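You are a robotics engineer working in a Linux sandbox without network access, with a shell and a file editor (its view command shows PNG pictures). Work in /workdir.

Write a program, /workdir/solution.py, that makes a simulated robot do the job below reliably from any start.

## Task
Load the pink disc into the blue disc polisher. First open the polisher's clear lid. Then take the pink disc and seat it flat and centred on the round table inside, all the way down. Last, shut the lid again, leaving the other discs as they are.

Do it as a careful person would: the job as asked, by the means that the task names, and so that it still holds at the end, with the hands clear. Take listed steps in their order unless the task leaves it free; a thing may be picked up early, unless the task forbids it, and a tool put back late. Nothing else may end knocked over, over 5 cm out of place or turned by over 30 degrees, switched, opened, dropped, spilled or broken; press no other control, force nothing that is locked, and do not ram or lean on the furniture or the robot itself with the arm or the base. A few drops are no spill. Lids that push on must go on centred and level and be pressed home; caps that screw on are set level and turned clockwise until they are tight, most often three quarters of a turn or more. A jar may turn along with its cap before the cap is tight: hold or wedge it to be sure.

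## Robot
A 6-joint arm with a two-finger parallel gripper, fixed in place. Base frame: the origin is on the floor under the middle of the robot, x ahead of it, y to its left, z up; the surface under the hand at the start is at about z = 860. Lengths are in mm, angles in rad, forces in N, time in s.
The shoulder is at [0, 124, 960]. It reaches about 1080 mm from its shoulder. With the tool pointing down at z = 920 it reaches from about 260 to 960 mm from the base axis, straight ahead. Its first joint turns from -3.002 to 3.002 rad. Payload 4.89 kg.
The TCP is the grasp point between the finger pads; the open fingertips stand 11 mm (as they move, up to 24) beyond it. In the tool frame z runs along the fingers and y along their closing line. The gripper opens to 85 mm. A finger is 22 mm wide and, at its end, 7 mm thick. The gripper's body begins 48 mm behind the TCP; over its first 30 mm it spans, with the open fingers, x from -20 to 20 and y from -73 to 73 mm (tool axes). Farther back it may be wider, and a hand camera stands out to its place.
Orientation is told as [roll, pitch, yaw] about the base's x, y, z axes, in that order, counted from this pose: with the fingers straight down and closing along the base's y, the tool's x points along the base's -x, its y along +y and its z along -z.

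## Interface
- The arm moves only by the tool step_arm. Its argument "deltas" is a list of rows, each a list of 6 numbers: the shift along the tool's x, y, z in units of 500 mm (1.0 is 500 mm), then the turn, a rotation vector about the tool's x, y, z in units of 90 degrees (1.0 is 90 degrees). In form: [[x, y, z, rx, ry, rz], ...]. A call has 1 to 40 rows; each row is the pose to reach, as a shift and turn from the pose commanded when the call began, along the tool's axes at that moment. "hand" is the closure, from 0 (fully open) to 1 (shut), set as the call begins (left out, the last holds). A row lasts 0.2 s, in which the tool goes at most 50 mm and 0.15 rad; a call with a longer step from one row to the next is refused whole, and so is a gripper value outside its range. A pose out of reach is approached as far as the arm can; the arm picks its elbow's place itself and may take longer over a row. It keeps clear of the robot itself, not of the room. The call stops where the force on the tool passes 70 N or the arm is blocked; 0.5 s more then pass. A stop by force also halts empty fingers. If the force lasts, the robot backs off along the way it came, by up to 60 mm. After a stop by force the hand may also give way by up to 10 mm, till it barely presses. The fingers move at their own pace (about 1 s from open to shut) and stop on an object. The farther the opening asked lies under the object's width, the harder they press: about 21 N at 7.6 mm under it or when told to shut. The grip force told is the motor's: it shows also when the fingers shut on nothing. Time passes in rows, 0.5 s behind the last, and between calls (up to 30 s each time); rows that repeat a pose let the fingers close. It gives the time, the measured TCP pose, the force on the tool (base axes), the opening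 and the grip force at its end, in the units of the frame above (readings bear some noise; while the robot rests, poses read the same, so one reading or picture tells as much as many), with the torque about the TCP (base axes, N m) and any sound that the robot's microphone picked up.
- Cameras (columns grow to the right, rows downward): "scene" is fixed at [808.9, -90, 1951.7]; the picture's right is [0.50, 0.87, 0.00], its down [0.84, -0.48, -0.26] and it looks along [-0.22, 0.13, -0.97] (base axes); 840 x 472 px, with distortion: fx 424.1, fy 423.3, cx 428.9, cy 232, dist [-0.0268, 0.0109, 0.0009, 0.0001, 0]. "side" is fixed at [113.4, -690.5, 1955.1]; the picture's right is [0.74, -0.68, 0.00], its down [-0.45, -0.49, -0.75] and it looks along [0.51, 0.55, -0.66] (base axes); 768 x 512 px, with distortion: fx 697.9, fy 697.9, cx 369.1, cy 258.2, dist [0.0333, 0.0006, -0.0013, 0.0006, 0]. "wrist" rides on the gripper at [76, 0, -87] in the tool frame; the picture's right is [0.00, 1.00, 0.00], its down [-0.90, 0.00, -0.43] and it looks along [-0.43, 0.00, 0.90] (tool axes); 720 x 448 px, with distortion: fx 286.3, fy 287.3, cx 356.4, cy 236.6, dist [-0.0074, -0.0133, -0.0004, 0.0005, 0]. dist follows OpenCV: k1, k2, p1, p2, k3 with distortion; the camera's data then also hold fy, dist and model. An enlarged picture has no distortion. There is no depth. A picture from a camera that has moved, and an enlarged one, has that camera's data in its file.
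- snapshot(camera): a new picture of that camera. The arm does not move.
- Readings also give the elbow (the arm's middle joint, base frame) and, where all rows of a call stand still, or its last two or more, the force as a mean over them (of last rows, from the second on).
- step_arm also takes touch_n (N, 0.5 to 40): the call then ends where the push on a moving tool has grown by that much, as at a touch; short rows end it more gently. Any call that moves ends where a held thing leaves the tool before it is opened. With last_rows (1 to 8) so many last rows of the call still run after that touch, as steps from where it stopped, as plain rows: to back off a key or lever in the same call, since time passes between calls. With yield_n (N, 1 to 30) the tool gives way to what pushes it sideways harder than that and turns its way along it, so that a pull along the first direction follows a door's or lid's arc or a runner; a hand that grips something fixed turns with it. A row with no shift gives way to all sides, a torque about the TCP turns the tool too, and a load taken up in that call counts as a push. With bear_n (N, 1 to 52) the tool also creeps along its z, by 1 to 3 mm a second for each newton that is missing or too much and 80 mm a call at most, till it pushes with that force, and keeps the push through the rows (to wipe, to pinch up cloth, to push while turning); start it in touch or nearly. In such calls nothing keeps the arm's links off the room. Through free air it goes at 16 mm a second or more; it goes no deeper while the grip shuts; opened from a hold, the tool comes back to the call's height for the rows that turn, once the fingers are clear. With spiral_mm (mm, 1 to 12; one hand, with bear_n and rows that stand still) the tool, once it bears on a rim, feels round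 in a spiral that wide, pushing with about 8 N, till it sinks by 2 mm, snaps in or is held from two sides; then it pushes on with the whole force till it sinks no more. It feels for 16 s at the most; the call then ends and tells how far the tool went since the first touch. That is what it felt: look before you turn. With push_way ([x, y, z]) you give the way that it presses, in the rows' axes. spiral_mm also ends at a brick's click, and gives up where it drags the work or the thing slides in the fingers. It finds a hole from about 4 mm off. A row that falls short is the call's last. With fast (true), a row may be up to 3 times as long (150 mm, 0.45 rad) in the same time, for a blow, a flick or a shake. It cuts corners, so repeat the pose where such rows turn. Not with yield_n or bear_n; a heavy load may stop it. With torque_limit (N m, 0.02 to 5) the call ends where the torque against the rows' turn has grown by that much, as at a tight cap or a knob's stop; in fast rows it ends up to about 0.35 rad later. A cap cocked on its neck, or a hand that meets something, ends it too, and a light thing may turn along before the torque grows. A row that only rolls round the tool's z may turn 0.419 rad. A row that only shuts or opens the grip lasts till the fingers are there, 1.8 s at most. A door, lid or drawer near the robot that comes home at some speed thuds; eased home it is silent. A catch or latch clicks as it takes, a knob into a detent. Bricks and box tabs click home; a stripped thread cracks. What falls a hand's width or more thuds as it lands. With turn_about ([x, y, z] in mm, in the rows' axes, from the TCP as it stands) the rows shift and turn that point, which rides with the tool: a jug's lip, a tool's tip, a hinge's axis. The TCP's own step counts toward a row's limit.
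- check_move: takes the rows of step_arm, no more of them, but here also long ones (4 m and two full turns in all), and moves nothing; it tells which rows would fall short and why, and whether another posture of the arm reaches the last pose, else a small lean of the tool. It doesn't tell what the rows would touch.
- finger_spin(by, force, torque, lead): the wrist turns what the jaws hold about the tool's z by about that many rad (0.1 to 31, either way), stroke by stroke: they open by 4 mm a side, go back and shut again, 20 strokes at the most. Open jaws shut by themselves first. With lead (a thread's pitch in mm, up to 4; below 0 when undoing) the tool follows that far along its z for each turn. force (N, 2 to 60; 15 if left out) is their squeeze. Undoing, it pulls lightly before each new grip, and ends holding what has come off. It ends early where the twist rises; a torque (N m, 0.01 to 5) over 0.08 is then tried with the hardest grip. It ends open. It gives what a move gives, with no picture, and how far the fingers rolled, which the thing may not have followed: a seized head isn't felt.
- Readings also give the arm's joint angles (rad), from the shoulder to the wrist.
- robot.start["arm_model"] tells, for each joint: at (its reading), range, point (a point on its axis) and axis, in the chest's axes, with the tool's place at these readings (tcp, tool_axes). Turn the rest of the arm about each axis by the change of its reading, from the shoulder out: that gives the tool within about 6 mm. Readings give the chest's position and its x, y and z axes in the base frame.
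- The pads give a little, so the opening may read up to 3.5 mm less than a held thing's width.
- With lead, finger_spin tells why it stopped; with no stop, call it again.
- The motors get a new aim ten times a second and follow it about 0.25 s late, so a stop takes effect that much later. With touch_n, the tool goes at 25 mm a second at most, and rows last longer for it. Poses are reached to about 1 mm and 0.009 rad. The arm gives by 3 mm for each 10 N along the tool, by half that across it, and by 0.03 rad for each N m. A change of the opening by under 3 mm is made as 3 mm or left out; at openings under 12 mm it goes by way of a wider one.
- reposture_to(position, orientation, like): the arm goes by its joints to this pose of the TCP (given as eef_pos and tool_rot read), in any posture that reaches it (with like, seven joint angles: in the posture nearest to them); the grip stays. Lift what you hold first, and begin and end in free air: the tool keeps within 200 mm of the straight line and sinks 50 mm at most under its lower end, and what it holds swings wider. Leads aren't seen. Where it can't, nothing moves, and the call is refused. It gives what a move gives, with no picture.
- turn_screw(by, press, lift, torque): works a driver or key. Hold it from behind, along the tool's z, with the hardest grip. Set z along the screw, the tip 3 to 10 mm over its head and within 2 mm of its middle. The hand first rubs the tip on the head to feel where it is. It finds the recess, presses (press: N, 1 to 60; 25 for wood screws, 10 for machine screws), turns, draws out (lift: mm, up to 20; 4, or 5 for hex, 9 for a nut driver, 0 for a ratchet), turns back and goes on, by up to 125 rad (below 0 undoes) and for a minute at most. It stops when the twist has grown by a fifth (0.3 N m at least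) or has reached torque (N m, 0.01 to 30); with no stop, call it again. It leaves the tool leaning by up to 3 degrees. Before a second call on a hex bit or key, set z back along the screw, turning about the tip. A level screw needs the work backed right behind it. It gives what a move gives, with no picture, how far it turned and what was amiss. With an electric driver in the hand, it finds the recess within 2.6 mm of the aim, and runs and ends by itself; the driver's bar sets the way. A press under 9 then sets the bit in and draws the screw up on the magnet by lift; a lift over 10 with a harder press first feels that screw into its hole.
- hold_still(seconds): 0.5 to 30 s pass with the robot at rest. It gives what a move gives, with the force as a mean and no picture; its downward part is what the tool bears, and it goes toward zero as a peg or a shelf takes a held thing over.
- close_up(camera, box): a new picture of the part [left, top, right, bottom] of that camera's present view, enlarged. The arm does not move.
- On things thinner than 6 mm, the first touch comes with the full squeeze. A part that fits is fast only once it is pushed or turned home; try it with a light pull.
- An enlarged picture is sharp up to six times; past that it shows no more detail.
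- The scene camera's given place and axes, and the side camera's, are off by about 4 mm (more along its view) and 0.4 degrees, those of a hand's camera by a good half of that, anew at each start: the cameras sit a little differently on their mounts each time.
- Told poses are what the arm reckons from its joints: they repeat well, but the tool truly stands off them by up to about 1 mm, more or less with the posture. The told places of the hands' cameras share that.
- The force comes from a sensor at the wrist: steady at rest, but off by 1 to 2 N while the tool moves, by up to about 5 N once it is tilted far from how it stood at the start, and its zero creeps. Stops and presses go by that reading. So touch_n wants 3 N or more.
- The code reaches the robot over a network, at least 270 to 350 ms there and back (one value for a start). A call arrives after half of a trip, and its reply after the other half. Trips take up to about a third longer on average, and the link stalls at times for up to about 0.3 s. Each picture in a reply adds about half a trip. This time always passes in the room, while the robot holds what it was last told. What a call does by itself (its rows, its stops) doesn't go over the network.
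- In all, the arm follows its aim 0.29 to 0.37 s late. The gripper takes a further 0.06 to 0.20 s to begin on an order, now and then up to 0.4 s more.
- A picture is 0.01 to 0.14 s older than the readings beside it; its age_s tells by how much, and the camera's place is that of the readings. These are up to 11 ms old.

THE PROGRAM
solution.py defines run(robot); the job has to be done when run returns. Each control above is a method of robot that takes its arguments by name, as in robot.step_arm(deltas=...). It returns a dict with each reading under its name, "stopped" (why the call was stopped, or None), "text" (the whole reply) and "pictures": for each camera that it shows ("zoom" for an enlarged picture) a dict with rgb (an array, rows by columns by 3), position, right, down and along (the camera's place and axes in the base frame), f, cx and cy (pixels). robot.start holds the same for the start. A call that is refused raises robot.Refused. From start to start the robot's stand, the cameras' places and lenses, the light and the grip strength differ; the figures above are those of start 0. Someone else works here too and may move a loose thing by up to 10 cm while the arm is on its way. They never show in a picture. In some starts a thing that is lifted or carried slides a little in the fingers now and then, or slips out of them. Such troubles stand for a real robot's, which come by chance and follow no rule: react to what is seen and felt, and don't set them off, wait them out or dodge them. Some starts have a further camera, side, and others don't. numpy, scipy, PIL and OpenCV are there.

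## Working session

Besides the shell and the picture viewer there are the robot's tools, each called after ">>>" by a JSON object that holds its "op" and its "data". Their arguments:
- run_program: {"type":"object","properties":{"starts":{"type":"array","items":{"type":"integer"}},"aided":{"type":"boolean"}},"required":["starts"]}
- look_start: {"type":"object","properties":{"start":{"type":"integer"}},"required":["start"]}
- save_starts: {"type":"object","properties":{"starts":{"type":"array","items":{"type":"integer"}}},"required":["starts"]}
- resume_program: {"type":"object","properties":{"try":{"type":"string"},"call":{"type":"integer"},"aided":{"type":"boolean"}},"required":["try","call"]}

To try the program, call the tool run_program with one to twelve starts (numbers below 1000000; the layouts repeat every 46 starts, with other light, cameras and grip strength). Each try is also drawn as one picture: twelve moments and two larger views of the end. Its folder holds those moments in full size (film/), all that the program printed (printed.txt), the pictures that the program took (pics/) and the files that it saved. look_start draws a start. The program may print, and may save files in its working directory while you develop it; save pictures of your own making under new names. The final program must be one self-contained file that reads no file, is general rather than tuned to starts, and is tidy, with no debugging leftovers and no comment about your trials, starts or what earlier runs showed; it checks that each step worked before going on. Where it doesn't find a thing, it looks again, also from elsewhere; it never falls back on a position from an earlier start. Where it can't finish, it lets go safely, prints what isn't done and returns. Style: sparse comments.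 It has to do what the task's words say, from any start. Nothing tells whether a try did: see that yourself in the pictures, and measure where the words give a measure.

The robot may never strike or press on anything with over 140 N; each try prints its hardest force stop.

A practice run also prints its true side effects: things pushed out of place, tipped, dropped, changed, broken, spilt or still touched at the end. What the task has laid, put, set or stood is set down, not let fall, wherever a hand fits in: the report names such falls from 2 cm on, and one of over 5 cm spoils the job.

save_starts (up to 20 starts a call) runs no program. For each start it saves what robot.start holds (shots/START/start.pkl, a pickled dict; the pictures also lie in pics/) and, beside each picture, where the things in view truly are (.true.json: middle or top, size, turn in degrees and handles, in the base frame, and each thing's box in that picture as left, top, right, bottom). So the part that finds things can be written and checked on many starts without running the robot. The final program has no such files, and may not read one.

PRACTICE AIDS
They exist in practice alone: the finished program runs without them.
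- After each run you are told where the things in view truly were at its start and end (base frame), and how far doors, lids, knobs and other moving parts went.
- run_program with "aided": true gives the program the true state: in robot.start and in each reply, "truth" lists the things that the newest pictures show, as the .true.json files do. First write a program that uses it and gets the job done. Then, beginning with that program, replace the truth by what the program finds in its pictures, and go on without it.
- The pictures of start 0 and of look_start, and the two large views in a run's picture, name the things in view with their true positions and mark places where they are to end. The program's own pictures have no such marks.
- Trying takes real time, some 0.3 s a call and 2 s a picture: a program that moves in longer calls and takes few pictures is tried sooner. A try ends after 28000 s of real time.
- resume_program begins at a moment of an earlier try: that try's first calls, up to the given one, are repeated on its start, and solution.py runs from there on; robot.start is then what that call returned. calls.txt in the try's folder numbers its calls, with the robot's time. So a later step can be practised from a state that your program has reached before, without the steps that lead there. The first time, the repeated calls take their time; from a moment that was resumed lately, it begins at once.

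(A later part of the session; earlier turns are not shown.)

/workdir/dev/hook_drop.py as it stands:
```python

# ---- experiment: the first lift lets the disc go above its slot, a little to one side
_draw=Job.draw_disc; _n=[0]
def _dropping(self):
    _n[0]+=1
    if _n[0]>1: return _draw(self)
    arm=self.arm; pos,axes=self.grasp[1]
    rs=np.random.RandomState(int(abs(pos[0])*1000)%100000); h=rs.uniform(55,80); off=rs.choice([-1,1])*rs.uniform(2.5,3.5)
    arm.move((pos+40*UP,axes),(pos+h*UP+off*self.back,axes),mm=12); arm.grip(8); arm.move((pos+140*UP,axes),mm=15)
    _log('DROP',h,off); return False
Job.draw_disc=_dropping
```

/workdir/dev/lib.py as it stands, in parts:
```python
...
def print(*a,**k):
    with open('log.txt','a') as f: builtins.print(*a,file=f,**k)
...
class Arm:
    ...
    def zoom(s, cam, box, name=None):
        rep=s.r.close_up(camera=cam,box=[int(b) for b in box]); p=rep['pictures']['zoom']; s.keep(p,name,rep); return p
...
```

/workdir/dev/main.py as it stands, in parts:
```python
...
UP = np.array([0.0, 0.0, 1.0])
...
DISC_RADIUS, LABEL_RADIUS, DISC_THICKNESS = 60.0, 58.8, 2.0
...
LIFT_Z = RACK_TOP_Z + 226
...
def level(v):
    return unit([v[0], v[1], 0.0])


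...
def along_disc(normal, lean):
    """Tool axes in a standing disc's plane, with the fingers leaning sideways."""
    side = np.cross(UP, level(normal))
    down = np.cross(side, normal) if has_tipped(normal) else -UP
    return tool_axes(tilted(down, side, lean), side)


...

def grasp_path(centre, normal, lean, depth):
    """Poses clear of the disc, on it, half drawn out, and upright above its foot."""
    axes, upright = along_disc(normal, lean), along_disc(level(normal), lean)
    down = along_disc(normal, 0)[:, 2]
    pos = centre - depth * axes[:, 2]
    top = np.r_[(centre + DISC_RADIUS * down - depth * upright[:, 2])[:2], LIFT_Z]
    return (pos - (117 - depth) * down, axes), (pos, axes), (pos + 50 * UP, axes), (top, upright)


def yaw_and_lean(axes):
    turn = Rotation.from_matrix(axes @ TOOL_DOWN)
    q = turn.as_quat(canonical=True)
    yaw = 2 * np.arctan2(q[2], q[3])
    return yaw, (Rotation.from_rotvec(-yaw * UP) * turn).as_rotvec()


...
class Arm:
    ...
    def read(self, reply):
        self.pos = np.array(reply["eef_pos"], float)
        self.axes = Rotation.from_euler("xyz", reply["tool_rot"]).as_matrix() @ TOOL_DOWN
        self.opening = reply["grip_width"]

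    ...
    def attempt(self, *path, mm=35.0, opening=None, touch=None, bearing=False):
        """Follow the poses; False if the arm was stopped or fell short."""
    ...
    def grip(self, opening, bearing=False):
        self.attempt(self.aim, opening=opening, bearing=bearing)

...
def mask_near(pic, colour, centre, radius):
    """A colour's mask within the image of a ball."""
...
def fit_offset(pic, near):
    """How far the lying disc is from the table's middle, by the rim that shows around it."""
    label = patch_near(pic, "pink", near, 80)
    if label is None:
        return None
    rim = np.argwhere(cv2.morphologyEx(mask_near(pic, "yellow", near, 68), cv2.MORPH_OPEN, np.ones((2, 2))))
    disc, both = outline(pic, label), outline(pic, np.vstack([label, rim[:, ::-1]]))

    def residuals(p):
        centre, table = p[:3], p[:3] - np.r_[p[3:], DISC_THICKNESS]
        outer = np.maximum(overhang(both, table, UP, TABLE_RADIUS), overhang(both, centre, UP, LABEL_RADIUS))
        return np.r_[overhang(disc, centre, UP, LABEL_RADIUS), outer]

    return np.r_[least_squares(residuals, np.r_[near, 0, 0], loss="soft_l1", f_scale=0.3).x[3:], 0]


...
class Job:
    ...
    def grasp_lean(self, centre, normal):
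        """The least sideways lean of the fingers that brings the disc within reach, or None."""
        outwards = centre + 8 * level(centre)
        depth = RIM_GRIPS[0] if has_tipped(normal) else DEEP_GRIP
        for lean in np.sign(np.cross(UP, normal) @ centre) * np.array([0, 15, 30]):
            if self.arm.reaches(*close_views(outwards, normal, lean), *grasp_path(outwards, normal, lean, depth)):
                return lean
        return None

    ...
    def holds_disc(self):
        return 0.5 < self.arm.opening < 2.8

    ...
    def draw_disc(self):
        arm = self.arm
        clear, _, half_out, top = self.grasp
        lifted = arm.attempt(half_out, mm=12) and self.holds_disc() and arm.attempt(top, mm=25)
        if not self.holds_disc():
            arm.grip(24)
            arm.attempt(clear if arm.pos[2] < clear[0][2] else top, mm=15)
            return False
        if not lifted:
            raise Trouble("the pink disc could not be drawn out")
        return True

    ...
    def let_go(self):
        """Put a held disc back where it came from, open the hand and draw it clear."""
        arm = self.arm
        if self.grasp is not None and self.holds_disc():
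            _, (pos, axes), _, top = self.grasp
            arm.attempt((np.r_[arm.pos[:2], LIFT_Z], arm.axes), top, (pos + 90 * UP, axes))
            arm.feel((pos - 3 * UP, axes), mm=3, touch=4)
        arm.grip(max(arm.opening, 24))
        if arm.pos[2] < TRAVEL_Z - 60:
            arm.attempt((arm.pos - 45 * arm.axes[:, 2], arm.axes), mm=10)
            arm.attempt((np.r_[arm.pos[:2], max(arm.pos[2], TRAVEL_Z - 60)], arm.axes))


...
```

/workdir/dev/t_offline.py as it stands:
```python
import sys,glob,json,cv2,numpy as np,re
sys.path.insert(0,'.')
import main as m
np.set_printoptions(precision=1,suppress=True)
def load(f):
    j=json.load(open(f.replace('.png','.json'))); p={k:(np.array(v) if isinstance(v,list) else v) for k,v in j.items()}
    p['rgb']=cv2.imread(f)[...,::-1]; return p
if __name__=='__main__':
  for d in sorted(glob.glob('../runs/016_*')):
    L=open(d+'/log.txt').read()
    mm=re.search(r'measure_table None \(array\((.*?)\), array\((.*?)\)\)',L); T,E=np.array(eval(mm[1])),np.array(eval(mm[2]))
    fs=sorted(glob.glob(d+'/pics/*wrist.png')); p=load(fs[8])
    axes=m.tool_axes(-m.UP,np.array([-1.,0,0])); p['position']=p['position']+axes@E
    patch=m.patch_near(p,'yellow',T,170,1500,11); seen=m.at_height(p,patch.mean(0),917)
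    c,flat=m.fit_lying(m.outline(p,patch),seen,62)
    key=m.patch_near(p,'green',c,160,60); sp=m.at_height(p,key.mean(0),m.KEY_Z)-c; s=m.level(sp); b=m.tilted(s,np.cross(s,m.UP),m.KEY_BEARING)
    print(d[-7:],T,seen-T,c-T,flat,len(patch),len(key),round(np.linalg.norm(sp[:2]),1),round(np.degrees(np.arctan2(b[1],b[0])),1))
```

```bash
cd /workdir/dev; python3 - <<'E'
s=open('main.py').read()
def rep(a,b,n=1):
    global s
    assert s.count(a)==n,(a,s.count(a))
    s=s.replace(a,b)
def block(start,end,new):
    global s
    i=s.index(start); j=s.index(end,i)
    s=s[:i]+new+s[j:]
block('def grasp_path(','def yaw_and_lean','''def grasp_path(centre, normal, lean, depth):
    """Poses clear of the disc, on it, half drawn out, upright above its foot, and over its neighbours."""
    axes, upright = along_disc(normal, lean), along_disc(level(normal), lean)
    side, _, down = along_disc(normal, 0).T
    pos = centre - depth * axes[:, 2]
    high = np.r_[(centre + DISC_RADIUS * down - depth * upright[:, 2])[:2], LIFT_Z - 50]
    top = high + 50 * (UP - np.sign(side @ centre) * side)
    return (pos - (117 - depth) * down, axes), (pos, axes), (pos + 50 * UP, axes), (high, upright), (top, upright)


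''')
rep("outwards = centre + 8 * level(centre)","outwards = centre + 4 * level(centre)")
rep('''        clear, _, half_out, top = self.grasp
        lifted = arm.attempt(half_out, mm=12) and self.holds_disc() and arm.attempt(top, mm=25)
        if not self.holds_disc():
            arm.grip(24)
            arm.attempt(clear if arm.pos[2] < clear[0][2] else top, mm=15)
            return False
''','''        _, _, half_out, high, top = self.grasp
        lifted = arm.attempt(half_out, mm=12) and self.holds_disc() and arm.attempt(high, top, mm=25)
        if not self.holds_disc():
            arm.grip(24)
            arm.attempt(high, top, mm=15)
            return False
''')
rep('''            _, (pos, axes), _, top = self.grasp
            arm.attempt((np.r_[arm.pos[:2], LIFT_Z], arm.axes), top, (pos + 90 * UP, axes))
''','''            _, (pos, axes), _, high, top = self.grasp
            if np.linalg.norm((arm.pos - pos)[:2]) > 60:
                arm.attempt((np.r_[arm.pos[:2], LIFT_Z], arm.axes), top)
            arm.attempt(high)
''')
rep('''    rim = np.argwhere(cv2.morphologyEx(mask_near(pic, "yellow", near, 68), cv2.MORPH_OPEN, np.ones((2, 2))))
''','''    rim = np.argwhere(cv2.morphologyEx(mask_near(pic, "yellow", near, 74), cv2.MORPH_OPEN, np.ones((2, 2))))
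''')
open('main.py','w').write(s)
E
cat > t_off.py <<'E'
import json,sys,glob,re
exec(open('main.py').read())
from t_offline import load
np.set_printoptions(precision=1,suppress=True,linewidth=200)
for d in sorted(glob.glob('../runs/022_*')+glob.glob('../runs/026*')+glob.glob('../runs/027*')):
    L=open(d+'/log.txt').read(); tr=re.findall(r'disc_offset truth \[\(\[(.*?)\]',L); old=re.findall(r'>> disc_offset (\[.*?\])',L)
    W=[w for w in ([749.6,85],[785,191],[785,120.2],[714.3,120.2],[749.6,155.6]) if np.linalg.norm(np.array(w)-eval(tr[0])[:2])<15][0] if tr else None
    for f,t,o in list(zip(sorted(glob.glob(d+'/pics/*zoom.png')),tr,old))[:2]:
        T=np.array(eval(t)); pic=load(f); print(f[8:],T[:2]-W,o,fit_offset(pic,T+[0,0,1]))
E
python3 t_off.py
```

```text
022_start33/pics/074_zoom.png [6.  4.8] [4.1 2.6 0. ] [6.6 3.9 0. ]
022_start33/pics/084_zoom.png [6.  3.8] [4.  2.7 0. ] [6.  3.9 0. ]
022_start35/pics/069_zoom.png [-2.6 -3.6] [-3.1 -4.5  0. ] [-3.1 -4.5  0. ]
022_start35/pics/079_zoom.png [-2.6 -3.6] [-3.2 -4.2  0. ] [-3.2 -4.2  0. ]
022_start36/pics/083_zoom.png [-4.  -1.2] [-4.  -1.4  0. ] [-3.9 -1.4  0. ]
022_start36/pics/093_zoom.png [-3.  -1.2] [-3.5 -1.4  0. ] [-3.5 -1.4  0. ]
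022_start37/pics/094_zoom.png [ 0.7 -3.2] [ 0.5 -3.8  0. ] [ 0.5 -3.8  0. ]
022_start37/pics/104_zoom.png [ 0.7 -2.2] [ 0.5 -3.2  0. ] [ 0.4 -3.2  0. ]
022_start38/pics/069_zoom.png [-5.6 -3.6] [-5.4 -4.5  0. ] [-5.4 -4.5  0. ]
022_start38/pics/080_zoom.png [-5.6 -3.6] [-5.2 -4.6  0. ] [-5.2 -4.6  0. ]
022_start39/pics/069_zoom.png [-5.3  0.8] [-5.6  0.2  0. ] [-5.5  0.2  0. ]
022_start39/pics/080_zoom.png [-5.3  0.8] [-5.1  0.2  0. ] [-5.1  0.2  0. ]
026_start33/pics/071_zoom.png [7.  1.8] [4.  0.5 0. ] [7.6 1.1 0. ]
026_start33/pics/082_zoom.png [7.  1.8] [4.1 0.8 0. ] [7.3 1.6 0. ]
026_start35/pics/069_zoom.png [ 0.4 -2.6] [ 0.9 -3.7  0. ] [ 0.9 -3.9  0. ]
026_start35/pics/079_zoom.png [ 0.4 -1.6] [ 1.1 -1.9  0. ] [ 1.1 -1.9  0. ]
026_start38/pics/070_zoom.png [ 0.4 -2.6] [ 0.2 -3.5  0. ] [ 0.2 -3.5  0. ]
026_start38/pics/080_zoom.png [ 0.4 -0.6] [ 0.1 -1.4  0. ] [ 0.1 -1.4  0. ]
026_start39/pics/069_zoom.png [-5.3 -0.2] [-5.  -1.1  0. ] [-5.  -1.1  0. ]
026_start39/pics/080_zoom.png [-1.3 -0.2] [-1.5 -1.1  0. ] [-1.5 -1.1  0. ]
026_start40/pics/074_zoom.png [-2.6 -0.6] [-2.6 -1.5  0. ] [-2.6 -1.5  0. ]
026_start40/pics/085_zoom.png [-1.6 -0.6] [-1.4 -1.5  0. ] [-1.4 -1.5  0. ]
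```

```bash
cd /workdir/dev; wc -l main.py hook.py hook_drop.py; sed -n 1,400p main.py
```

```text
  781 main.py
   36 hook.py
   11 hook_drop.py
  828 total
"""Open the disc polisher, lay the pink disc on its table and shut the lid."""
import cv2
import numpy as np
from scipy.optimize import least_squares
from scipy.spatial.transform import Rotation

UP = np.array([0.0, 0.0, 1.0])
TOOL_DOWN = np.diag([-1.0, 1.0, -1.0])
CAMERA_OUT = 76.0

BENCH_Z = 860.0
TRAVEL_Z, TRAVEL_REACH = BENCH_Z + 300, 820.0

# The polisher; places are (towards its back, up) from the middle of the table's top.
BODY_LENGTH, BODY_WIDTH, BODY_MIDDLE = 230.0, 190.0, -20.0
TABLE_Z, TABLE_RADIUS, RECESS_HALF = BENCH_Z + 57, 62.0, 68.0
HINGE, BAR = (79.0, 20.0), (-64.0, 49.0)
KEY_Z, KEY_BEARING = TABLE_Z + 24, 155.2
LID_OPEN = 97.0

DISC_RADIUS, LABEL_RADIUS, DISC_THICKNESS = 60.0, 58.8, 2.0
SLOT_FLOOR_Z, RACK_TOP_Z = BENCH_Z + 6, BENCH_Z + 40
# A disc's foot and lean: in a slot, upright on the rack, or against either neighbour.
RESTS = ((SLOT_FLOOR_Z, 0.0), (RACK_TOP_Z, 0.0), (RACK_TOP_Z - 4, 0.52), (RACK_TOP_Z - 4, -0.52))
DEEP_GRIP, RIM_GRIPS = 42.0, (80.0, 76.0, 72.0)
LIFT_Z = RACK_TOP_Z + 226
CENTRED, TOLERATED = 2.3, 4.0


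class Trouble(Exception):
    """A step did not work."""


# ---------------------------------------------------------------- geometry

def unit(v):
    return np.asarray(v, float) / np.linalg.norm(v)


def level(v):
    return unit([v[0], v[1], 0.0])


def tilted(start, towards, degrees):
    return start * np.cos(np.radians(degrees)) + towards * np.sin(np.radians(degrees))


def tool_axes(fingers, camera_side):
    z = unit(fingers)
    x = unit(camera_side - z * (camera_side @ z))
    return np.column_stack([x, np.cross(z, x), z])


def fingertip(opening):
    """How far the fingertips stand beyond the TCP at this opening."""
    return np.sqrt(57.15 ** 2 - (opening / 2 - 5.3) ** 2) - 32.9


def has_tipped(normal):
    return abs(normal[2]) > 0.2


def along_disc(normal, lean):
    """Tool axes in a standing disc's plane, with the fingers leaning sideways."""
    side = np.cross(UP, level(normal))
    down = np.cross(side, normal) if has_tipped(normal) else -UP
    return tool_axes(tilted(down, side, lean), side)


def close_views(centre, normal, lean):
    axes = along_disc(normal, lean)
    return [(centre + axes @ [-20, ahead, -above], axes) for ahead, above in ((110, 150), (35, 118))]


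def grasp_path(centre, normal, lean, depth):
    """Poses clear of the disc, on it, half drawn out, upright above its foot, and over its neighbours."""
    axes, upright = along_disc(normal, lean), along_disc(level(normal), lean)
    side, _, down = along_disc(normal, 0).T
    pos = centre - depth * axes[:, 2]
    high = np.r_[(centre + DISC_RADIUS * down - depth * upright[:, 2])[:2], LIFT_Z - 50]
    top = high + 50 * (UP - np.sign(side @ centre) * side)
    return (pos - (117 - depth) * down, axes), (pos, axes), (pos + 50 * UP, axes), (high, upright), (top, upright)


def yaw_and_lean(axes):
    turn = Rotation.from_matrix(axes @ TOOL_DOWN)
    q = turn.as_quat(canonical=True)
    yaw = 2 * np.arctan2(q[2], q[3])
    return yaw, (Rotation.from_rotvec(-yaw * UP) * turn).as_rotvec()


def between(start, end, mm):
    """Poses up to end, in steps that fit a row; the yaw never passes the wrist's stop."""
    (yaw0, lean0), (yaw1, lean1) = yaw_and_lean(start[1]), yaw_and_lean(end[1])
    angle = np.hypot(yaw1 - yaw0, np.linalg.norm(lean1 - lean0))
    count = max(1, int(np.ceil(max(np.linalg.norm(end[0] - start[0]) / mm, angle / 0.12))))
    for k in np.arange(1, count + 1) / count:
        turn = (Rotation.from_rotvec((yaw0 + k * (yaw1 - yaw0)) * UP)
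                * Rotation.from_rotvec(lean0 + k * (lean1 - lean0)))
        yield start[0] + k * (end[0] - start[0]), turn.as_matrix() @ TOOL_DOWN


# ---------------------------------------------------------------- arm

class Arm:
    def __init__(self, robot):
        self.robot = robot
        self.camera_error = np.zeros(3)
        self.read(robot.start)
        self.aim = self.pos, self.axes

    def read(self, reply):
        self.pos = np.array(reply["eef_pos"], float)
        self.axes = Rotation.from_euler("xyz", reply["tool_rot"]).as_matrix() @ TOOL_DOWN
        self.opening = reply["grip_width"]

    def deltas(self, rows):
        pos, axes = self.aim
        return [[*map(float, axes.T @ (p - pos) / 500),
                 *map(float, Rotation.from_matrix(axes.T @ a).as_rotvec() / (np.pi / 2))]
                for p, a in rows]

    def rows(self, path, mm):
        rows = [self.aim]
        for pose in path:
            rows += between(rows[-1], pose, mm)
        return rows[1:]

    def attempt(self, *path, mm=35.0, opening=None, touch=None, bearing=False):
        """Follow the poses; False if the arm was stopped or fell short."""
        options = {}
        if opening is not None:
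            options["hand"] = float(np.clip(1 - opening / 85, 0, 1))
        if touch is not None:
            options["touch_n"] = touch
        rows = self.rows(path, mm)
        batch = 20 if touch is None else 40
        for i in range(0, len(rows), batch):
            part = rows[i:i + batch]
            reply = self.robot.step_arm(deltas=self.deltas(part), **options)
            self.read(reply)
            pos, axes = part[-1]
            if reply["stopped"] or np.linalg.norm(self.pos - pos) > 7:
                self.aim = self.pos, self.axes
                return False
            if not bearing:
                # Moves are relative, so draw the reckoned aim towards the readings.
                gap = Rotation.from_matrix(self.axes @ axes.T).as_rotvec()
                pos, axes = (pos + self.pos) / 2, Rotation.from_rotvec(gap / 2).as_matrix() @ axes
            self.aim = pos, axes
        return True

    def move(self, *path, **options):
        if not self.attempt(*path, **options):
            raise Trouble("the arm was stopped on its way")

    def feel(self, pose, mm, touch):
        """Go towards a pose; True if something is met on the way, twice at one place."""
        met = np.full(3, np.inf)
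        for _ in range(4):
            if self.attempt(pose, mm=mm, touch=touch):
                return False
            if np.linalg.norm(self.pos - met) < 2:
                break
            met, mm = self.pos, min(mm, 2)
        return True

    def grip(self, opening, bearing=False):
        self.attempt(self.aim, opening=opening, bearing=bearing)

    def travel(self, pos, axes, opening=None):
        """Go to a pose by way of a height that clears the bench's things."""
        here, now = self.aim
        height = max(TRAVEL_Z, pos[2])
        path = [(np.r_[pos[:2], height], axes), (pos, axes)]
        if here[2] < TRAVEL_Z - 10:
            drawn_in = here[:2] * min(1, TRAVEL_REACH / np.linalg.norm(here[:2]))
            upright = Rotation.from_rotvec(yaw_and_lean(now)[0] * UP).as_matrix() @ TOOL_DOWN
            path.insert(0, (np.r_[drawn_in, TRAVEL_Z], upright))
        self.move(*path, opening=opening)

    def reaches(self, *path):
        reply = self.robot.check_move(deltas=self.deltas(path))
        return "every row is in reach" in reply["text"]

    def picture(self, camera="wrist"):
        pic = dict(self.robot.snapshot(camera=camera)["pictures"][camera])
        if camera == "wrist":
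            pic["tool"] = self.axes
            pic["position"] = pic["position"] + self.axes @ self.camera_error
        return pic

    def close_up(self, pixel, half):
        box = [int(v) for v in (*(pixel - half), *(pixel + half))]
        pic = dict(self.robot.close_up(camera="wrist", box=box)["pictures"]["zoom"])
        pic["position"] = pic["position"] + self.axes @ self.camera_error
        return pic


# ---------------------------------------------------------------- vision

def lens(pic):
    matrix = np.array([[pic["f"], 0, pic["cx"]], [0, pic.get("fy", pic["f"]), pic["cy"]], [0, 0, 1]])
    dist = pic.get("dist")
    return matrix, np.zeros(5) if dist is None else np.asarray(dist, float)


def camera_axes(pic):
    return np.column_stack([pic["right"], pic["down"], pic["along"]])


def project(pic, points):
    """Pixels of these points; those far out of view come out negative."""
    matrix, (k1, k2, p1, p2, k3) = lens(pic)
    local = (points - pic["position"]) @ camera_axes(pic)
    seen = local[..., 2] > 0.5 * np.linalg.norm(local, axis=-1)
    depth = np.where(seen, local[..., 2], np.inf)
    x, y = local[..., 0] / depth, local[..., 1] / depth
    r = x * x + y * y
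    gain = 1 + r * (k1 + r * (k2 + r * k3))
    x, y = (x * gain + 2 * p1 * x * y + p2 * (r + 2 * x * x),
            y * gain + p1 * (r + 2 * y * y) + 2 * p2 * x * y)
    pixels = np.stack([x, y], -1) * matrix.diagonal()[:2] + matrix[:2, 2]
    return np.where(seen[..., None], pixels, -9)


def undistort(pic, pixels):
    return cv2.undistortPoints(np.asarray(pixels, float).reshape(-1, 1, 2), *lens(pic))[:, 0]


def at_height(pic, pixel, z):
    ray = camera_axes(pic) @ np.r_[undistort(pic, pixel)[0], 1]
    return pic["position"] + ray * (z - pic["position"][2]) / min(ray[2], -1e-3)


def colour_mask(pic, colour):
    r, g, b = np.moveaxis(cv2.GaussianBlur(np.asarray(pic["rgb"], np.float32), (0, 0), 0.7), 2, 0)
    if colour == "blue":
        mask = (b > 1.2 * r + 3) & (b > 1.1 * g)
    elif colour == "green":
        mask = (g > 1.2 * r + 5) & (g > 1.15 * b + 5)
    elif colour == "yellow":
        mask = (g - b > 0.22 * r + 4) & (g > 0.68 * r) & (r > 0.8 * g)
    else:
        mask = (r - g > 0.2 * r + 8) & (b - g > -0.05 * r) & (r > 1.12 * b)
    return mask.astype(np.uint8)


def blobs(mask, least):
    """The pixels of each connected patch, largest first."""
    count, labels, stats, _ = cv2.connectedComponentsWithStats(mask)
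    order = 1 + np.argsort(-stats[1:, cv2.CC_STAT_AREA])
    return [np.argwhere(labels == i)[:, ::-1] for i in order[:8] if stats[i, cv2.CC_STAT_AREA] >= least]


def mask_near(pic, colour, centre, radius):
    """A colour's mask within the image of a ball."""
    eye = centre - pic["position"]
    right = unit(np.cross(eye, pic["down"]))
    down = unit(np.cross(eye, right))
    pixels = project(pic, np.array([centre + radius * tilted(right, down, a) for a in range(0, 360, 15)]))
    pixels = pixels[(pixels != -9).any(1)].astype(np.int32)
    ball = np.zeros(pic["rgb"].shape[:2], np.uint8)
    if len(pixels) > 2:
        cv2.fillConvexPoly(ball, cv2.convexHull(pixels), 1)
    return ball & colour_mask(pic, colour)


def patch_near(pic, colour, centre, radius, least=150, gap=1):
    mask = cv2.morphologyEx(mask_near(pic, colour, centre, radius), cv2.MORPH_OPEN, np.ones((3, 3)))
    found = blobs(cv2.morphologyEx(mask, cv2.MORPH_CLOSE, np.ones((1, gap))), least)
    if not found:
        return None
    # Leave out the dim glow that a coloured thing throws on its surroundings.
    brightness = pic["rgb"][found[0][:, 1], found[0][:, 0]].max(1)
    return found[0][brightness > 0.3 * np.percentile(brightness, 80)]


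def plan_view(pic, colour, middle, half, step):
    """A colour's mask mapped onto a level square, and that square's points."""
    span = np.arange(-half, half + step / 2, step)
    x, y = np.meshgrid(span, span)
    points = middle + np.stack([x, y, 0 * x], -1)
    pixels = project(pic, points).astype(np.float32)
    mask = colour_mask(pic, colour).astype(np.float32)
    return cv2.remap(mask, pixels[..., 0], pixels[..., 1], cv2.INTER_LINEAR), points


def spot_polisher(pic):
    """The rough middle and backward direction of the blue case, or None."""
    view, points = plan_view(pic, "blue", np.array([300, 0, TABLE_Z + 8]), 800, 5)
    x, y = np.meshgrid(np.arange(-190, 191, 5.0), np.arange(-190, 191, 5.0))
    best, found = 0.4, None
    for yaw in np.radians(np.arange(0, 360, 6)):
        along, across = x * np.cos(yaw) + y * np.sin(yaw), y * np.cos(yaw) - x * np.sin(yaw)
        outside = np.maximum(abs(along) - BODY_LENGTH / 2, abs(across) - BODY_WIDTH / 2)
        deck = (outside < 0) & (np.maximum(abs(along + BODY_MIDDLE), abs(across)) > RECESS_HALF + 10)
        around = (outside > 10) & (outside < 45)
        kernel = (deck / deck.sum() - 0.7 * around / around.sum()).astype(np.float32)
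        score = cv2.filter2D(view, -1, kernel, borderType=cv2.BORDER_CONSTANT)
        peak = np.unravel_index(score.argmax(), score.shape)
        if score[peak] > best:
            best, found = score[peak], (points[peak], np.array([np.cos(yaw), np.sin(yaw), 0]))
    return found


def measure_polisher(pic, near):
    """Middle and backward direction of the case from above; the green key marks its front."""
    middle, half = np.r_[near[:2], TABLE_Z + 8], 220
    view, _ = plan_view(pic, "blue", middle, half, 1)
    case = blobs(cv2.morphologyEx((view > 0.5).astype(np.uint8), cv2.MORPH_OPEN, np.ones((3, 3))), 5000)
    if not case:
        return None
    corners = cv2.boxPoints(cv2.minAreaRect(case[0].astype(np.float32))) - half
    short, long = sorted([corners[1] - corners[0], corners[2] - corners[1]], key=np.linalg.norm)
    if abs(np.linalg.norm(long) - BODY_LENGTH) > 18 or abs(np.linalg.norm(short) - BODY_WIDTH) > 18:
        return None
    centre, back = np.r_[corners.mean(0), 0], level(long)
    view, _ = plan_view(pic, "green", middle, half, 1)
    for patch in blobs((view > 0.5).astype(np.uint8), 100):
        key = np.r_[patch.mean(0) - half, 0] - centre
        if 70 < abs(key @ back) < 112 and 30 < abs(np.cross(key, back)[2]) < 75:
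            return middle + centre, -np.sign(key @ back) * back
    return None


def outline(pic, pixels):
    """A patch's outline, as the camera's place and the normals of planes that touch it."""
    hull = cv2.convexHull(pixels.astype(np.int32))[:, 0]
    angles = np.linspace(0, 2 * np.pi, 60, endpoint=False)
    ways = np.column_stack([np.cos(angles), np.sin(angles)])
    reach = undistort(pic, hull) @ ways.T
    ends = hull[reach.argmax(0)]
    inside = ((ends > 1) & (ends < np.array(pic["rgb"].shape[1::-1]) - 2)).all(1)
    normals = np.column_stack([ways, -reach.max(0)])[inside] @ camera_axes(pic).T
    return pic["position"], normals / np.linalg.norm(normals, axis=1, keepdims=True)


def overhang(view, centre, normal, radius):
    """How far a circle sticks out through each plane of an outline."""
    eye, planes = view
    return planes @ (centre - eye) + radius * np.sqrt(np.maximum(1 - (planes @ normal) ** 2, 1e-9))


def fit_standing(views, near, normal):
    """Centre, label normal and fit quality of a partly hidden disc, in the likeliest of its rests."""
    def pose(p):
        return p[:3], tilted(np.array([np.cos(p[3]), np.sin(p[3]), 0]), UP, np.degrees(p[4]))

    def misses(p):
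        return np.concatenate([overhang(view, *pose(p), LABEL_RADIUS) for view in views])

    def residuals(p, scale, foot, lean):
        miss = misses(p)
        # Where the disc is hidden it sticks out of its outline, which must cost little.
        miss = np.where(miss > 0, scale * np.tanh(miss / scale), miss / np.sqrt(1 + abs(miss) / 2))
        return np.r_[miss, (p[2] - DISC_RADIUS * np.cos(p[4]) - foot) / 2, (p[3] - yaw) * 2, (p[4] - lean) * 10]

    yaw, fits = np.arctan2(normal[1], normal[0]), []
    for foot, lean in RESTS:
        fit = np.r_[near[:2], foot + DISC_RADIUS * np.cos(lean), yaw, lean]
        for scale in (8, 3, 1.2):
            fit = least_squares(residuals, fit, args=(scale, foot, lean), x_scale=[1, 1, 1, 0.02, 0.02]).x
        centre, face = pose(fit)
        faces_us = all(face @ (eye - centre) > 0 for eye, _ in views)
        quality = faces_us * np.mean(abs(misses(fit)) < 1.5)
        fits.append((centre, face, quality if foot == SLOT_FLOOR_Z else 0.9 * quality))
    return max(fits, key=lambda fit: fit[2])


def fit_lying(view, centre, radius):
    """Centre of a circle that lies flat at the height of the given one, else None."""
    fit = least_squares(lambda p: overhang(view, p, UP, radius), centre, loss="soft_l1", f_scale=0.5)
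    if np.median(abs(fit.fun)) > 1 or abs(fit.x[2] - centre[2]) > 11:
        return None
    eye = view[0]
    return eye + (fit.x - eye) * (centre[2] - eye[2]) / (fit.x[2] - eye[2])


def fit_offset(pic, near):
    """How far the lying disc is from the table's middle, by the rim that shows around it."""
    label = patch_near(pic, "pink", near, 80)
    if label is None:
        return None
    rim = np.argwhere(cv2.morphologyEx(mask_near(pic, "yellow", near, 74), cv2.MORPH_OPEN, np.ones((2, 2))))
    disc, both = outline(pic, label), outline(pic, np.vstack([label, rim[:, ::-1]]))

    def residuals(p):
        centre, table = p[:3], p[:3] - np.r_[p[3:], DISC_THICKNESS]
        outer = np.maximum(overhang(both, table, UP, TABLE_RADIUS), overhang(both, centre, UP, LABEL_RADIUS))
        return np.r_[overhang(disc, centre, UP, LABEL_RADIUS), outer]

    return np.r_[least_squares(residuals, np.r_[near, 0, 0], loss="soft_l1", f_scale=0.3).x[3:], 0]


# ---------------------------------------------------------------- the job

class Job:
    def __init__(self, robot):
        self.robot = robot
```

```bash
cd /workdir/dev; sed -n 400,900p main.py; echo -----; cat hook.py; echo -----; cat hook_drop.py
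```

```text
        self.robot = robot
        self.arm = Arm(robot)
        self.table = self.back = self.left = None
        self.lid_angle = 0.0
        self.grasp = None
        self.disc_taken = False

    # ---- finding the polisher

    def place_polisher(self, table, back):
        self.table, self.back = np.r_[table[:2], TABLE_Z], level(back)
        self.left = np.cross(UP, self.back)

    def overviews(self):
        yield from self.robot.start["pictures"].values()
        for bearing in (0, 45, -45, 90, -90):
            out = tilted(np.array([1.0, 0, 0]), np.array([0, 1.0, 0]), bearing)
            self.arm.travel(500 * out + UP * (TRAVEL_Z + 130), tool_axes(-UP, -out), opening=85)
            yield self.arm.picture("scene")
            yield self.arm.picture()

    def view_polisher(self, middle, back):
        """Look from opposite sides; the mean of two views is free of the hand camera's error."""
        centred = False
        for turn in (-1, 1, -1, 1, -1):
            side = turn * np.cross(UP, back)
            pose = np.r_[middle[:2], TRAVEL_Z] - 36 * side, tool_axes(-UP, side)
            if not self.arm.reaches(pose):
                return False
            self.arm.travel(*pose, opening=85)
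            found = measure_polisher(self.arm.picture(), middle)
            if found is None:
                return False
            shift = np.linalg.norm((found[0] - middle)[:2])
            if centred and shift < 18:
                back = unit(back + found[1])
                self.place_polisher((middle + found[0]) / 2 - BODY_MIDDLE * back, back)
                return True
            (middle, back), centred = found, shift < 30
        return False

    def find_polisher(self):
        for pic in self.overviews():
            rough = spot_polisher(pic)
            if rough is not None and self.view_polisher(*rough):
                return
        raise Trouble("the polisher was not found")

    def measure_table(self):
        """Views from opposite sides give the table's middle and the hand camera's own error."""
        arm, looks = self.arm, []
        for side in (self.left, -self.left):
            axes = tool_axes(-UP, side)
            clear = self.table - 60 * self.back + 190 * UP, axes
            arm.move(clear, (self.table + 125 * UP - (CAMERA_OUT - 30) * side, axes))
            pic = arm.picture()
            arm.move(clear)
            patch = patch_near(pic, "yellow", self.table, 110, least=3000)
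            if patch is None:
                raise Trouble("the table is not in sight")
            looks.append((pic["tool"], *outline(pic, patch)))

        def residuals(p):
            return np.concatenate([overhang((eye + axes @ p[2:], planes), np.r_[p[:2], TABLE_Z], UP, TABLE_RADIUS)
                                   for axes, eye, planes in looks])

        fit = least_squares(residuals, np.r_[self.table[:2], 0, 0, 0], loss="soft_l1", f_scale=0.5)
        if np.median(abs(fit.fun)) > 1.2 or np.linalg.norm(fit.x[2:]) > 14:
            raise Trouble("the table could not be measured")
        self.place_polisher(fit.x, self.back)
        arm.camera_error = arm.camera_error + fit.x[2:]

    def look_inside(self, colour, opening=None):
        """A picture of the table or of the disc lying flat on it, and that thing's middle; else None.

        If it is farther off than the recess allows, the polisher has been moved."""
        radius, height, play = (TABLE_RADIUS, 0, 4) if colour == "yellow" else (LABEL_RADIUS, DISC_THICKNESS, 12)
        guess, corner = self.table, self.left - self.back
        for side in (corner, corner, -self.back, self.left):
            self.arm.move((guess + 217 * UP, tool_axes(-UP, side)), opening=opening)
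            pic = self.arm.picture()
            patch = patch_near(pic, colour, guess, 170, least=1500, gap=11)
            if patch is None:
                continue
            seen = at_height(pic, patch.mean(0), TABLE_Z)
            centre = fit_lying(outline(pic, patch), seen + height * UP, radius)
            if np.linalg.norm(seen - guess) > 20:
                guess = seen
            elif centre is not None:
                break
        else:
            return None
        if np.linalg.norm((centre - self.table)[:2]) > play:
            key = patch_near(pic, "green", centre, 160, least=60)
            if key is None:
                raise Trouble("the polisher has been moved")
            spoke = level(at_height(pic, key.mean(0), KEY_Z) - centre)
            self.place_polisher(centre, tilted(spoke, np.cross(spoke, UP), KEY_BEARING))
        return pic, centre

    # ---- the lid

    def at_bar(self, angle, away=0.0):
        """The hand on the lid's bar, which rolls in the pads. Its sideways lean saves reach."""
        swing = Rotation.from_rotvec(np.radians(angle) * self.left)
        bar = (self.table + HINGE[0] * self.back + HINGE[1] * UP
               + swing.apply((BAR[0] - HINGE[0]) * self.back + (BAR[1] - HINGE[1]) * UP))
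        fingers = tilted(tilted(self.back, -UP, 55 + 0.37 * angle), -self.left, 28)
        return bar - (14 + away) * fingers, tool_axes(fingers, self.left)

    def before_lid(self):
        pos, axes = self.at_bar(self.lid_angle, 45)
        return np.r_[(pos - 130 * self.back)[:2], max(pos[2], TRAVEL_Z - 40)], axes

    def angle_in_hand(self):
        spoke = self.arm.pos + 14 * self.arm.axes[:, 2] - self.table - HINGE[0] * self.back - HINGE[1] * UP
        shut = np.arctan2(BAR[1] - HINGE[1], HINGE[0] - BAR[0])
        return max(np.degrees(np.arctan2(spoke[2], -spoke @ self.back) - shut), 0)

    def has_bar(self):
        return 5 < self.arm.opening < 11.5

    def leave_bar(self, angle):
        self.arm.grip(21, bearing=True)
        self.arm.move(self.at_bar(angle, 45), mm=10)

    def take_bar(self):
        arm = self.arm
        arm.move(self.before_lid(), self.at_bar(self.lid_angle, 45), opening=21)
        for angle in self.lid_angle + np.array([0, 3, -4, -8] if self.lid_angle > 8 else [0]):
            arm.move(self.at_bar(angle, 40))
            if not arm.feel(self.at_bar(angle), mm=5, touch=6):
                arm.grip(4, bearing=True)
                if self.has_bar():
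                    self.lid_angle = angle
                    return
            self.leave_bar(angle)
        arm.move(self.before_lid())
        raise Trouble("the lid's handle could not be gripped")

    def turn_lid(self, end, tolerance):
        arm = self.arm
        self.take_bar()
        angles = np.linspace(self.lid_angle, max(end, 3), int(abs(end - self.lid_angle) / 3) + 2)[1:]
        if arm.attempt(*map(self.at_bar, angles), bearing=True) and end == 0:
            arm.attempt(self.at_bar(0), self.at_bar(-1), mm=1.5, touch=6, bearing=True)
        held, self.lid_angle = self.has_bar(), self.angle_in_hand()
        self.leave_bar(self.lid_angle)
        arm.move(self.before_lid())
        if not held or abs(self.lid_angle - end) > tolerance:
            raise Trouble("the lid did not follow the hand")

    def open_lid(self):
        if self.lid_angle < 5:
            self.find_polisher()
        if self.lid_angle < LID_OPEN - 6:
            self.turn_lid(LID_OPEN, 6)
        self.measure_table()

    def shut_lid(self):
        if self.lid_angle > LID_OPEN - 6 and self.look_inside("pink") is None:
            raise Trouble("the pink disc is no longer seen on the table")
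        self.turn_lid(0, 2)

    # ---- taking the disc

    def search_disc(self):
        """Rough poses of pink discs, seen from the bench's front."""
        for across, ahead, lower, pitch in ((-220, -300, 0, 10), (-220, -330, 80, 45), (-50, -380, 0, 10),
                                            (-380, -380, 0, 10), (150, -280, 0, 10)):
            pose = (np.r_[(self.table + across * self.left + ahead * self.back)[:2], TRAVEL_Z - lower],
                    tool_axes(tilted(-UP, self.back, pitch), -self.back))
            if not self.arm.reaches(pose):
                continue
            self.arm.travel(*pose, opening=24)
            pic = self.arm.picture()
            for patch in blobs(colour_mask(pic, "pink"), 400):
                near = at_height(pic, patch.mean(0), RACK_TOP_Z + 60)
                if np.linalg.norm(near[:2]) > 1100:
                    continue
                centre, normal, quality = fit_standing([outline(pic, patch)], near, -self.back)
                if quality > 0.3 and np.linalg.norm(centre - near) < 110:
                    yield centre, normal

    def grasp_lean(self, centre, normal):
        """The least sideways lean of the fingers that brings the disc within reach, or None."""
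        outwards = centre + 4 * level(centre)
        depth = RIM_GRIPS[0] if has_tipped(normal) else DEEP_GRIP
        for lean in np.sign(np.cross(UP, normal) @ centre) * np.array([0, 15, 30]):
            if self.arm.reaches(*close_views(outwards, normal, lean), *grasp_path(outwards, normal, lean, depth)):
                return lean
        return None

    def locate_disc(self, centre, normal):
        """The disc's pose from two close views, the last just before the grasp; None if unsure."""
        views = []
        for _ in range(6):
            lean = self.grasp_lean(centre, normal)
            if lean is None:
                return None
            self.arm.move(close_views(centre, normal, lean)[len(views)])
            pic = self.arm.picture()
            patch = patch_near(pic, "pink", centre, 150)
            if patch is None:
                return None
            views.append(outline(pic, patch))
            guess = centre
            centre, normal, quality = fit_standing(views, guess, normal)
            if quality < 0.35 or np.linalg.norm(centre - guess) > 15:
                views = []
            elif len(views) == 2:
                return centre - normal * DISC_THICKNESS / 2, normal, lean
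        return None

    def holds_disc(self):
        return 0.5 < self.arm.opening < 2.8

    def grip_disc(self, centre, normal, lean):
        """Grip the disc by its faces. One that leans on its neighbour offers only its rim."""
        arm, depths = self.arm, RIM_GRIPS
        if not has_tipped(normal):
            # The fingers stand it upright in its slot.
            centre, depths = centre + level(normal) * normal[2] * 35, [DEEP_GRIP]
        paths = [grasp_path(centre, normal, lean, depth) for depth in depths]
        arm.move(paths[0][0], opening=24)
        for path in paths:
            if arm.feel(path[1], mm=5, touch=5) and np.linalg.norm(arm.pos - path[1][0]) > 8:
                break
            arm.grip(0)
            if self.holds_disc():
                self.grasp = path
                return True
            empty = arm.opening < 1
            arm.grip(24)
            if not empty:
                break
        arm.move(paths[0][0], mm=15)
        return False

    def draw_disc(self):
        arm = self.arm
        _, _, half_out, high, top = self.grasp
        lifted = arm.attempt(half_out, mm=12) and self.holds_disc() and arm.attempt(high, top, mm=25)
        if not self.holds_disc():
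            arm.grip(24)
            arm.attempt(high, top, mm=15)
            return False
        if not lifted:
            raise Trouble("the pink disc could not be drawn out")
        return True

    def take_disc(self):
        for centre, normal in self.search_disc():
            found = self.locate_disc(centre, normal)
            if found is not None:
                return self.grip_disc(*found) and self.draw_disc()
        raise Trouble("the pink disc was not found")

    # ---- laying the disc in

    def lay_disc(self):
        """Stand the disc on the table, tip it, and let it down on the lower finger.

        The hand cannot lie level in the recess, but one finger fits into a corner of it."""
        arm = self.arm
        if self.look_inside("yellow") is None:
            raise Trouble("the table is not in sight")
        inward = unit(self.back + self.left)
        side = np.cross(UP, inward)

        def fingers(pitch):
            return tilted(inward, -UP, pitch)

        def by_rim(forward, height, pitch, length):
            rim = self.table + forward * inward + height * UP
            return rim - length * fingers(pitch), tool_axes(fingers(pitch), side)

        def by_finger(forward, height, pitch, opening):
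            axes = tool_axes(fingers(pitch), side)
            tip = self.table + forward * inward + height * UP
            return tip - fingertip(opening) * axes[:, 2] + opening / 2 * axes[:, 1], axes

        # The disc may have slid in the fingers: the touch tells how far it stands out.
        longest = 2 * DISC_RADIUS + fingertip(0)
        arm.move(by_rim(10, 4, 90, longest))
        if not (arm.feel(by_rim(10, -15, 90, DEEP_GRIP + DISC_RADIUS), mm=2, touch=4) and self.holds_disc()):
            raise Trouble("the pink disc was not felt on the table")
        length = arm.pos[2] - TABLE_Z

        landing, pitch = 55.5, 45.0
        tipping = [by_rim(10 + (landing - 10) * k, 3, 90 + (pitch - 90) * k, length)
                   for k in np.linspace(0, 1, 11)]
        arm.attempt(*tipping, by_rim(landing, 1.2, pitch, length))
        arm.grip(8)

        def under_rim(slope, pitch, overlap, opening):
            tip = (np.array([landing, 0]) + 2 * DISC_RADIUS * tilted(np.array([-1, 0]), np.array([0, 1]), slope)
                   + overlap * tilted(np.array([1, 0]), np.array([0, -1]), pitch))
            return by_finger(*tip, pitch, opening)

        overlap = min(14.0, longest - length)
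        arm.move(under_rim(pitch - 2, pitch, overlap, 8), mm=5)
        arm.grip(32)
        arm.move(under_rim(25, 47, overlap, 32), under_rim(15, 50, overlap, 32),
                 by_finger(-57, 9, 58, 32), by_finger(-60.5, 3.5, 72, 32), mm=4)
        arm.move(by_finger(-66, 3.5, 72, 32), mm=2)
        arm.move(by_finger(-72, 30, 72, 32), by_rim(0, 0, 90, 125))

    def disc_offset(self):
        """How far the disc lies from the table's middle; None unless it lies flat on it."""
        seen = self.look_inside("pink", opening=32)
        if seen is None:
            return None
        pic, centre = seen
        return fit_offset(self.arm.close_up(project(pic, centre), 80), centre)

    def nudge_disc(self, offset):
        """From the nearest corner of the recess, push the disc in until the shut fingers meet the table's rim."""
        arm = self.arm
        corners = [unit(a * self.back + b * self.left) for a in (1, -1) for b in (1, -1)]
        corner = max(corners, key=lambda c: c @ offset)
        side = np.cross(UP, corner)
        axes = tool_axes(tilted(-UP, corner, 20), -side * np.sign(side @ self.back))
        inner_edge = fingertip(0) * axes[:, 2] - 7 * tilted(corner, UP, 20)

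        def at(radius, height):
            return self.table + radius * corner + height * UP - inner_edge, axes

        start = min(DISC_RADIUS + offset @ corner + 4, 69)
        arm.move(at(30, 90), at(start, 25), opening=0)
        arm.feel(at(start, -2), mm=3, touch=4)
        arm.attempt(at(DISC_RADIUS, -2), mm=0.7, touch=5)
        arm.move(at(start, 2), mm=2)
        arm.move(at(start, 30), at(30, 90))

    def load_disc(self):
        offset = self.disc_offset() if self.disc_taken else None
        if offset is None:
            if not any(self.take_disc() for _ in range(6)):
                raise Trouble("the pink disc could not be taken")
            self.disc_taken = True
            self.lay_disc()
            offset = self.disc_offset()
        for _ in range(4):
            if offset is None or np.linalg.norm(offset) < CENTRED:
                break
            self.nudge_disc(offset)
            offset = self.disc_offset()
        if offset is None:
            raise Trouble("the pink disc does not lie flat on the table")
        if np.linalg.norm(offset) > TOLERATED:
            raise Trouble("the pink disc lies off the table's middle")

    def let_go(self):
        """Put a held disc back where it came from, open the hand and draw it clear."""
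        arm = self.arm
        if self.grasp is not None and self.holds_disc():
            _, (pos, axes), _, high, top = self.grasp
            if np.linalg.norm((arm.pos - pos)[:2]) > 60:
                arm.attempt((np.r_[arm.pos[:2], LIFT_Z], arm.axes), top)
            arm.attempt(high)
            arm.feel((pos - 3 * UP, axes), mm=3, touch=4)
        arm.grip(max(arm.opening, 24))
        if arm.pos[2] < TRAVEL_Z - 60:
            arm.attempt((arm.pos - 45 * arm.axes[:, 2], arm.axes), mm=10)
            arm.attempt((np.r_[arm.pos[:2], max(arm.pos[2], TRAVEL_Z - 60)], arm.axes))


def run(robot):
    job = Job(robot)
    steps = [("open the lid", job.open_lid), ("seat the pink disc", job.load_disc), ("shut the lid", job.shut_lid)]
    for index, (_, step) in enumerate(steps):
        for _ in range(3):
            try:
                step()
                break
            except (Trouble, robot.Refused) as trouble:
                reason = str(trouble)
                job.let_go()
        else:
            print(f"Not done: {', '.join(name for name, _ in steps[index:])} ({reason}).")
            return
-----


# ---- development hook
import builtins as _b, inspect as _i, pickle as _pk
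np.set_printoptions(precision=1, suppress=True, linewidth=200)
def _log(*a):
    with open('log.txt','a') as f: _b.print(*a,file=f)
class _Proxy:
    def __init__(s,r): s.r=r; s.start=r.start; s.Refused=r.Refused; s.n=0
    def __getattr__(s,name):
        def call(**kw):
            rep=getattr(s.r,name)(**kw); s.n+=1
            who=[f.function for f in _i.stack()[1:6] if f.function not in('attempt','feel','close_up','move','grip','travel','picture','reaches','wrapped')][0]
            if name=='step_arm':
                _log(s.n,who,rep['t'],np.array(rep['eef_pos']),'f',np.array(rep['force']),'w',rep['grip_width'],'q6',rep['joint angles'][-1],(rep['stopped'] or '')[:70],[l for l in rep['text'].split('\n') if 'sound' in l or 'hear' in l or 'short' in l] or '')
            elif name=='check_move':
                if 'every row' not in rep['text']: _log(s.n,who,rep['text'][:300])
            elif 'truth' in rep and rep['truth']:
                _log(s.n,who,'truth',[(t['centre'],t.get('tilt'),t.get('yaw')) for t in rep['truth'] if t['name']=='disc'][:1],[t['now'] for t in rep['truth'] if t['name']=='disc polisher lid'])
            return rep
        return call
def _wrap(f,name,extra=None):
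    def wrapped(*a,**k):
        r=f(*a,**k); _log('   >>',name,r,extra(a[0]) if extra else ''); return r
    return wrapped
fit_standing=_wrap(fit_standing,'fit_standing'); measure_polisher=_wrap(measure_polisher,'measure_polisher')
Job.measure_table=_wrap(Job.measure_table,'measure_table',lambda j:(j.table,j.arm.camera_error))
Job.view_polisher=_wrap(Job.view_polisher,'view_polisher',lambda j:(j.table,np.degrees(np.arctan2(j.back[1],j.back[0])) if j.back is not None else 0))
for _n in ('disc_offset','grip_disc','draw_disc','lay_disc','take_bar','let_go','grasp_lean'): setattr(Job,_n,_wrap(getattr(Job,_n),_n))
for _n in ('turn_lid',): setattr(Job,_n,_wrap(getattr(Job,_n),_n,lambda j:j.lid_angle))
_ti=Trouble.__init__
def _tinit(s,*a): _ti(s,*a); _log('   !! Trouble',*a)
Trouble.__init__=_tinit
fit_lying=_wrap(fit_lying,'fit_lying')
_run=run
def run(robot): _run(_Proxy(robot))
-----

# ---- experiment: the first lift lets the disc go above its slot, a little to one side
_draw=Job.draw_disc; _n=[0]
def _dropping(self):
    _n[0]+=1
    if _n[0]>1: return _draw(self)
    arm=self.arm; pos,axes=self.grasp[1]
    rs=np.random.RandomState(int(abs(pos[0])*1000)%100000); h=rs.uniform(55,80); off=rs.choice([-1,1])*rs.uniform(2.5,3.5)
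    arm.move((pos+40*UP,axes),(pos+h*UP+off*self.back,axes),mm=12); arm.grip(8); arm.move((pos+140*UP,axes),mm=15)
    _log('DROP',h,off); return False
Job.draw_disc=_dropping
```

```bash
cd /workdir/dev; cat main.py hook.py > ../solution.py; python3 -c "import ast;ast.parse(open('/workdir/solution.py').read())" && echo ok; ls /workdir /workdir/runs | head -80
```

```text
ok
/workdir:
dev
lst.py
pics
runs
shots
solution.py
start0

/workdir/runs:
004_start5
005_start5
006_start5
007_start5
008_start5
009_start1
009_start2
009_start3
009_start4
009_start5
009_start6
009_start7
009_start8
010_start6
011_start6
012_start6
013_start6
014_start1
015_start10
015_start11
015_start12
015_start13
015_start14
015_start15
015_start16
015_start17
015_start18
015_start9
016_start15
016_start19
016_start20
016_start21
016_start22
016_start23
016_start24
016_start25
016_start26
016_start27
016_start28
016_start29
017_start11
017_start14
017_start19
017_start24
017_start26
017_start28
018_start19
019_start30
019_start31
019_start32
019_start33
019_start34
019_start35
020_start35
021_start35
022_start33
022_start35
022_start36
022_start37
022_start38
022_start39
023_start36
024_start36
025_start37
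026_start33
026_start35
026_start38
026_start39
026_start40
```

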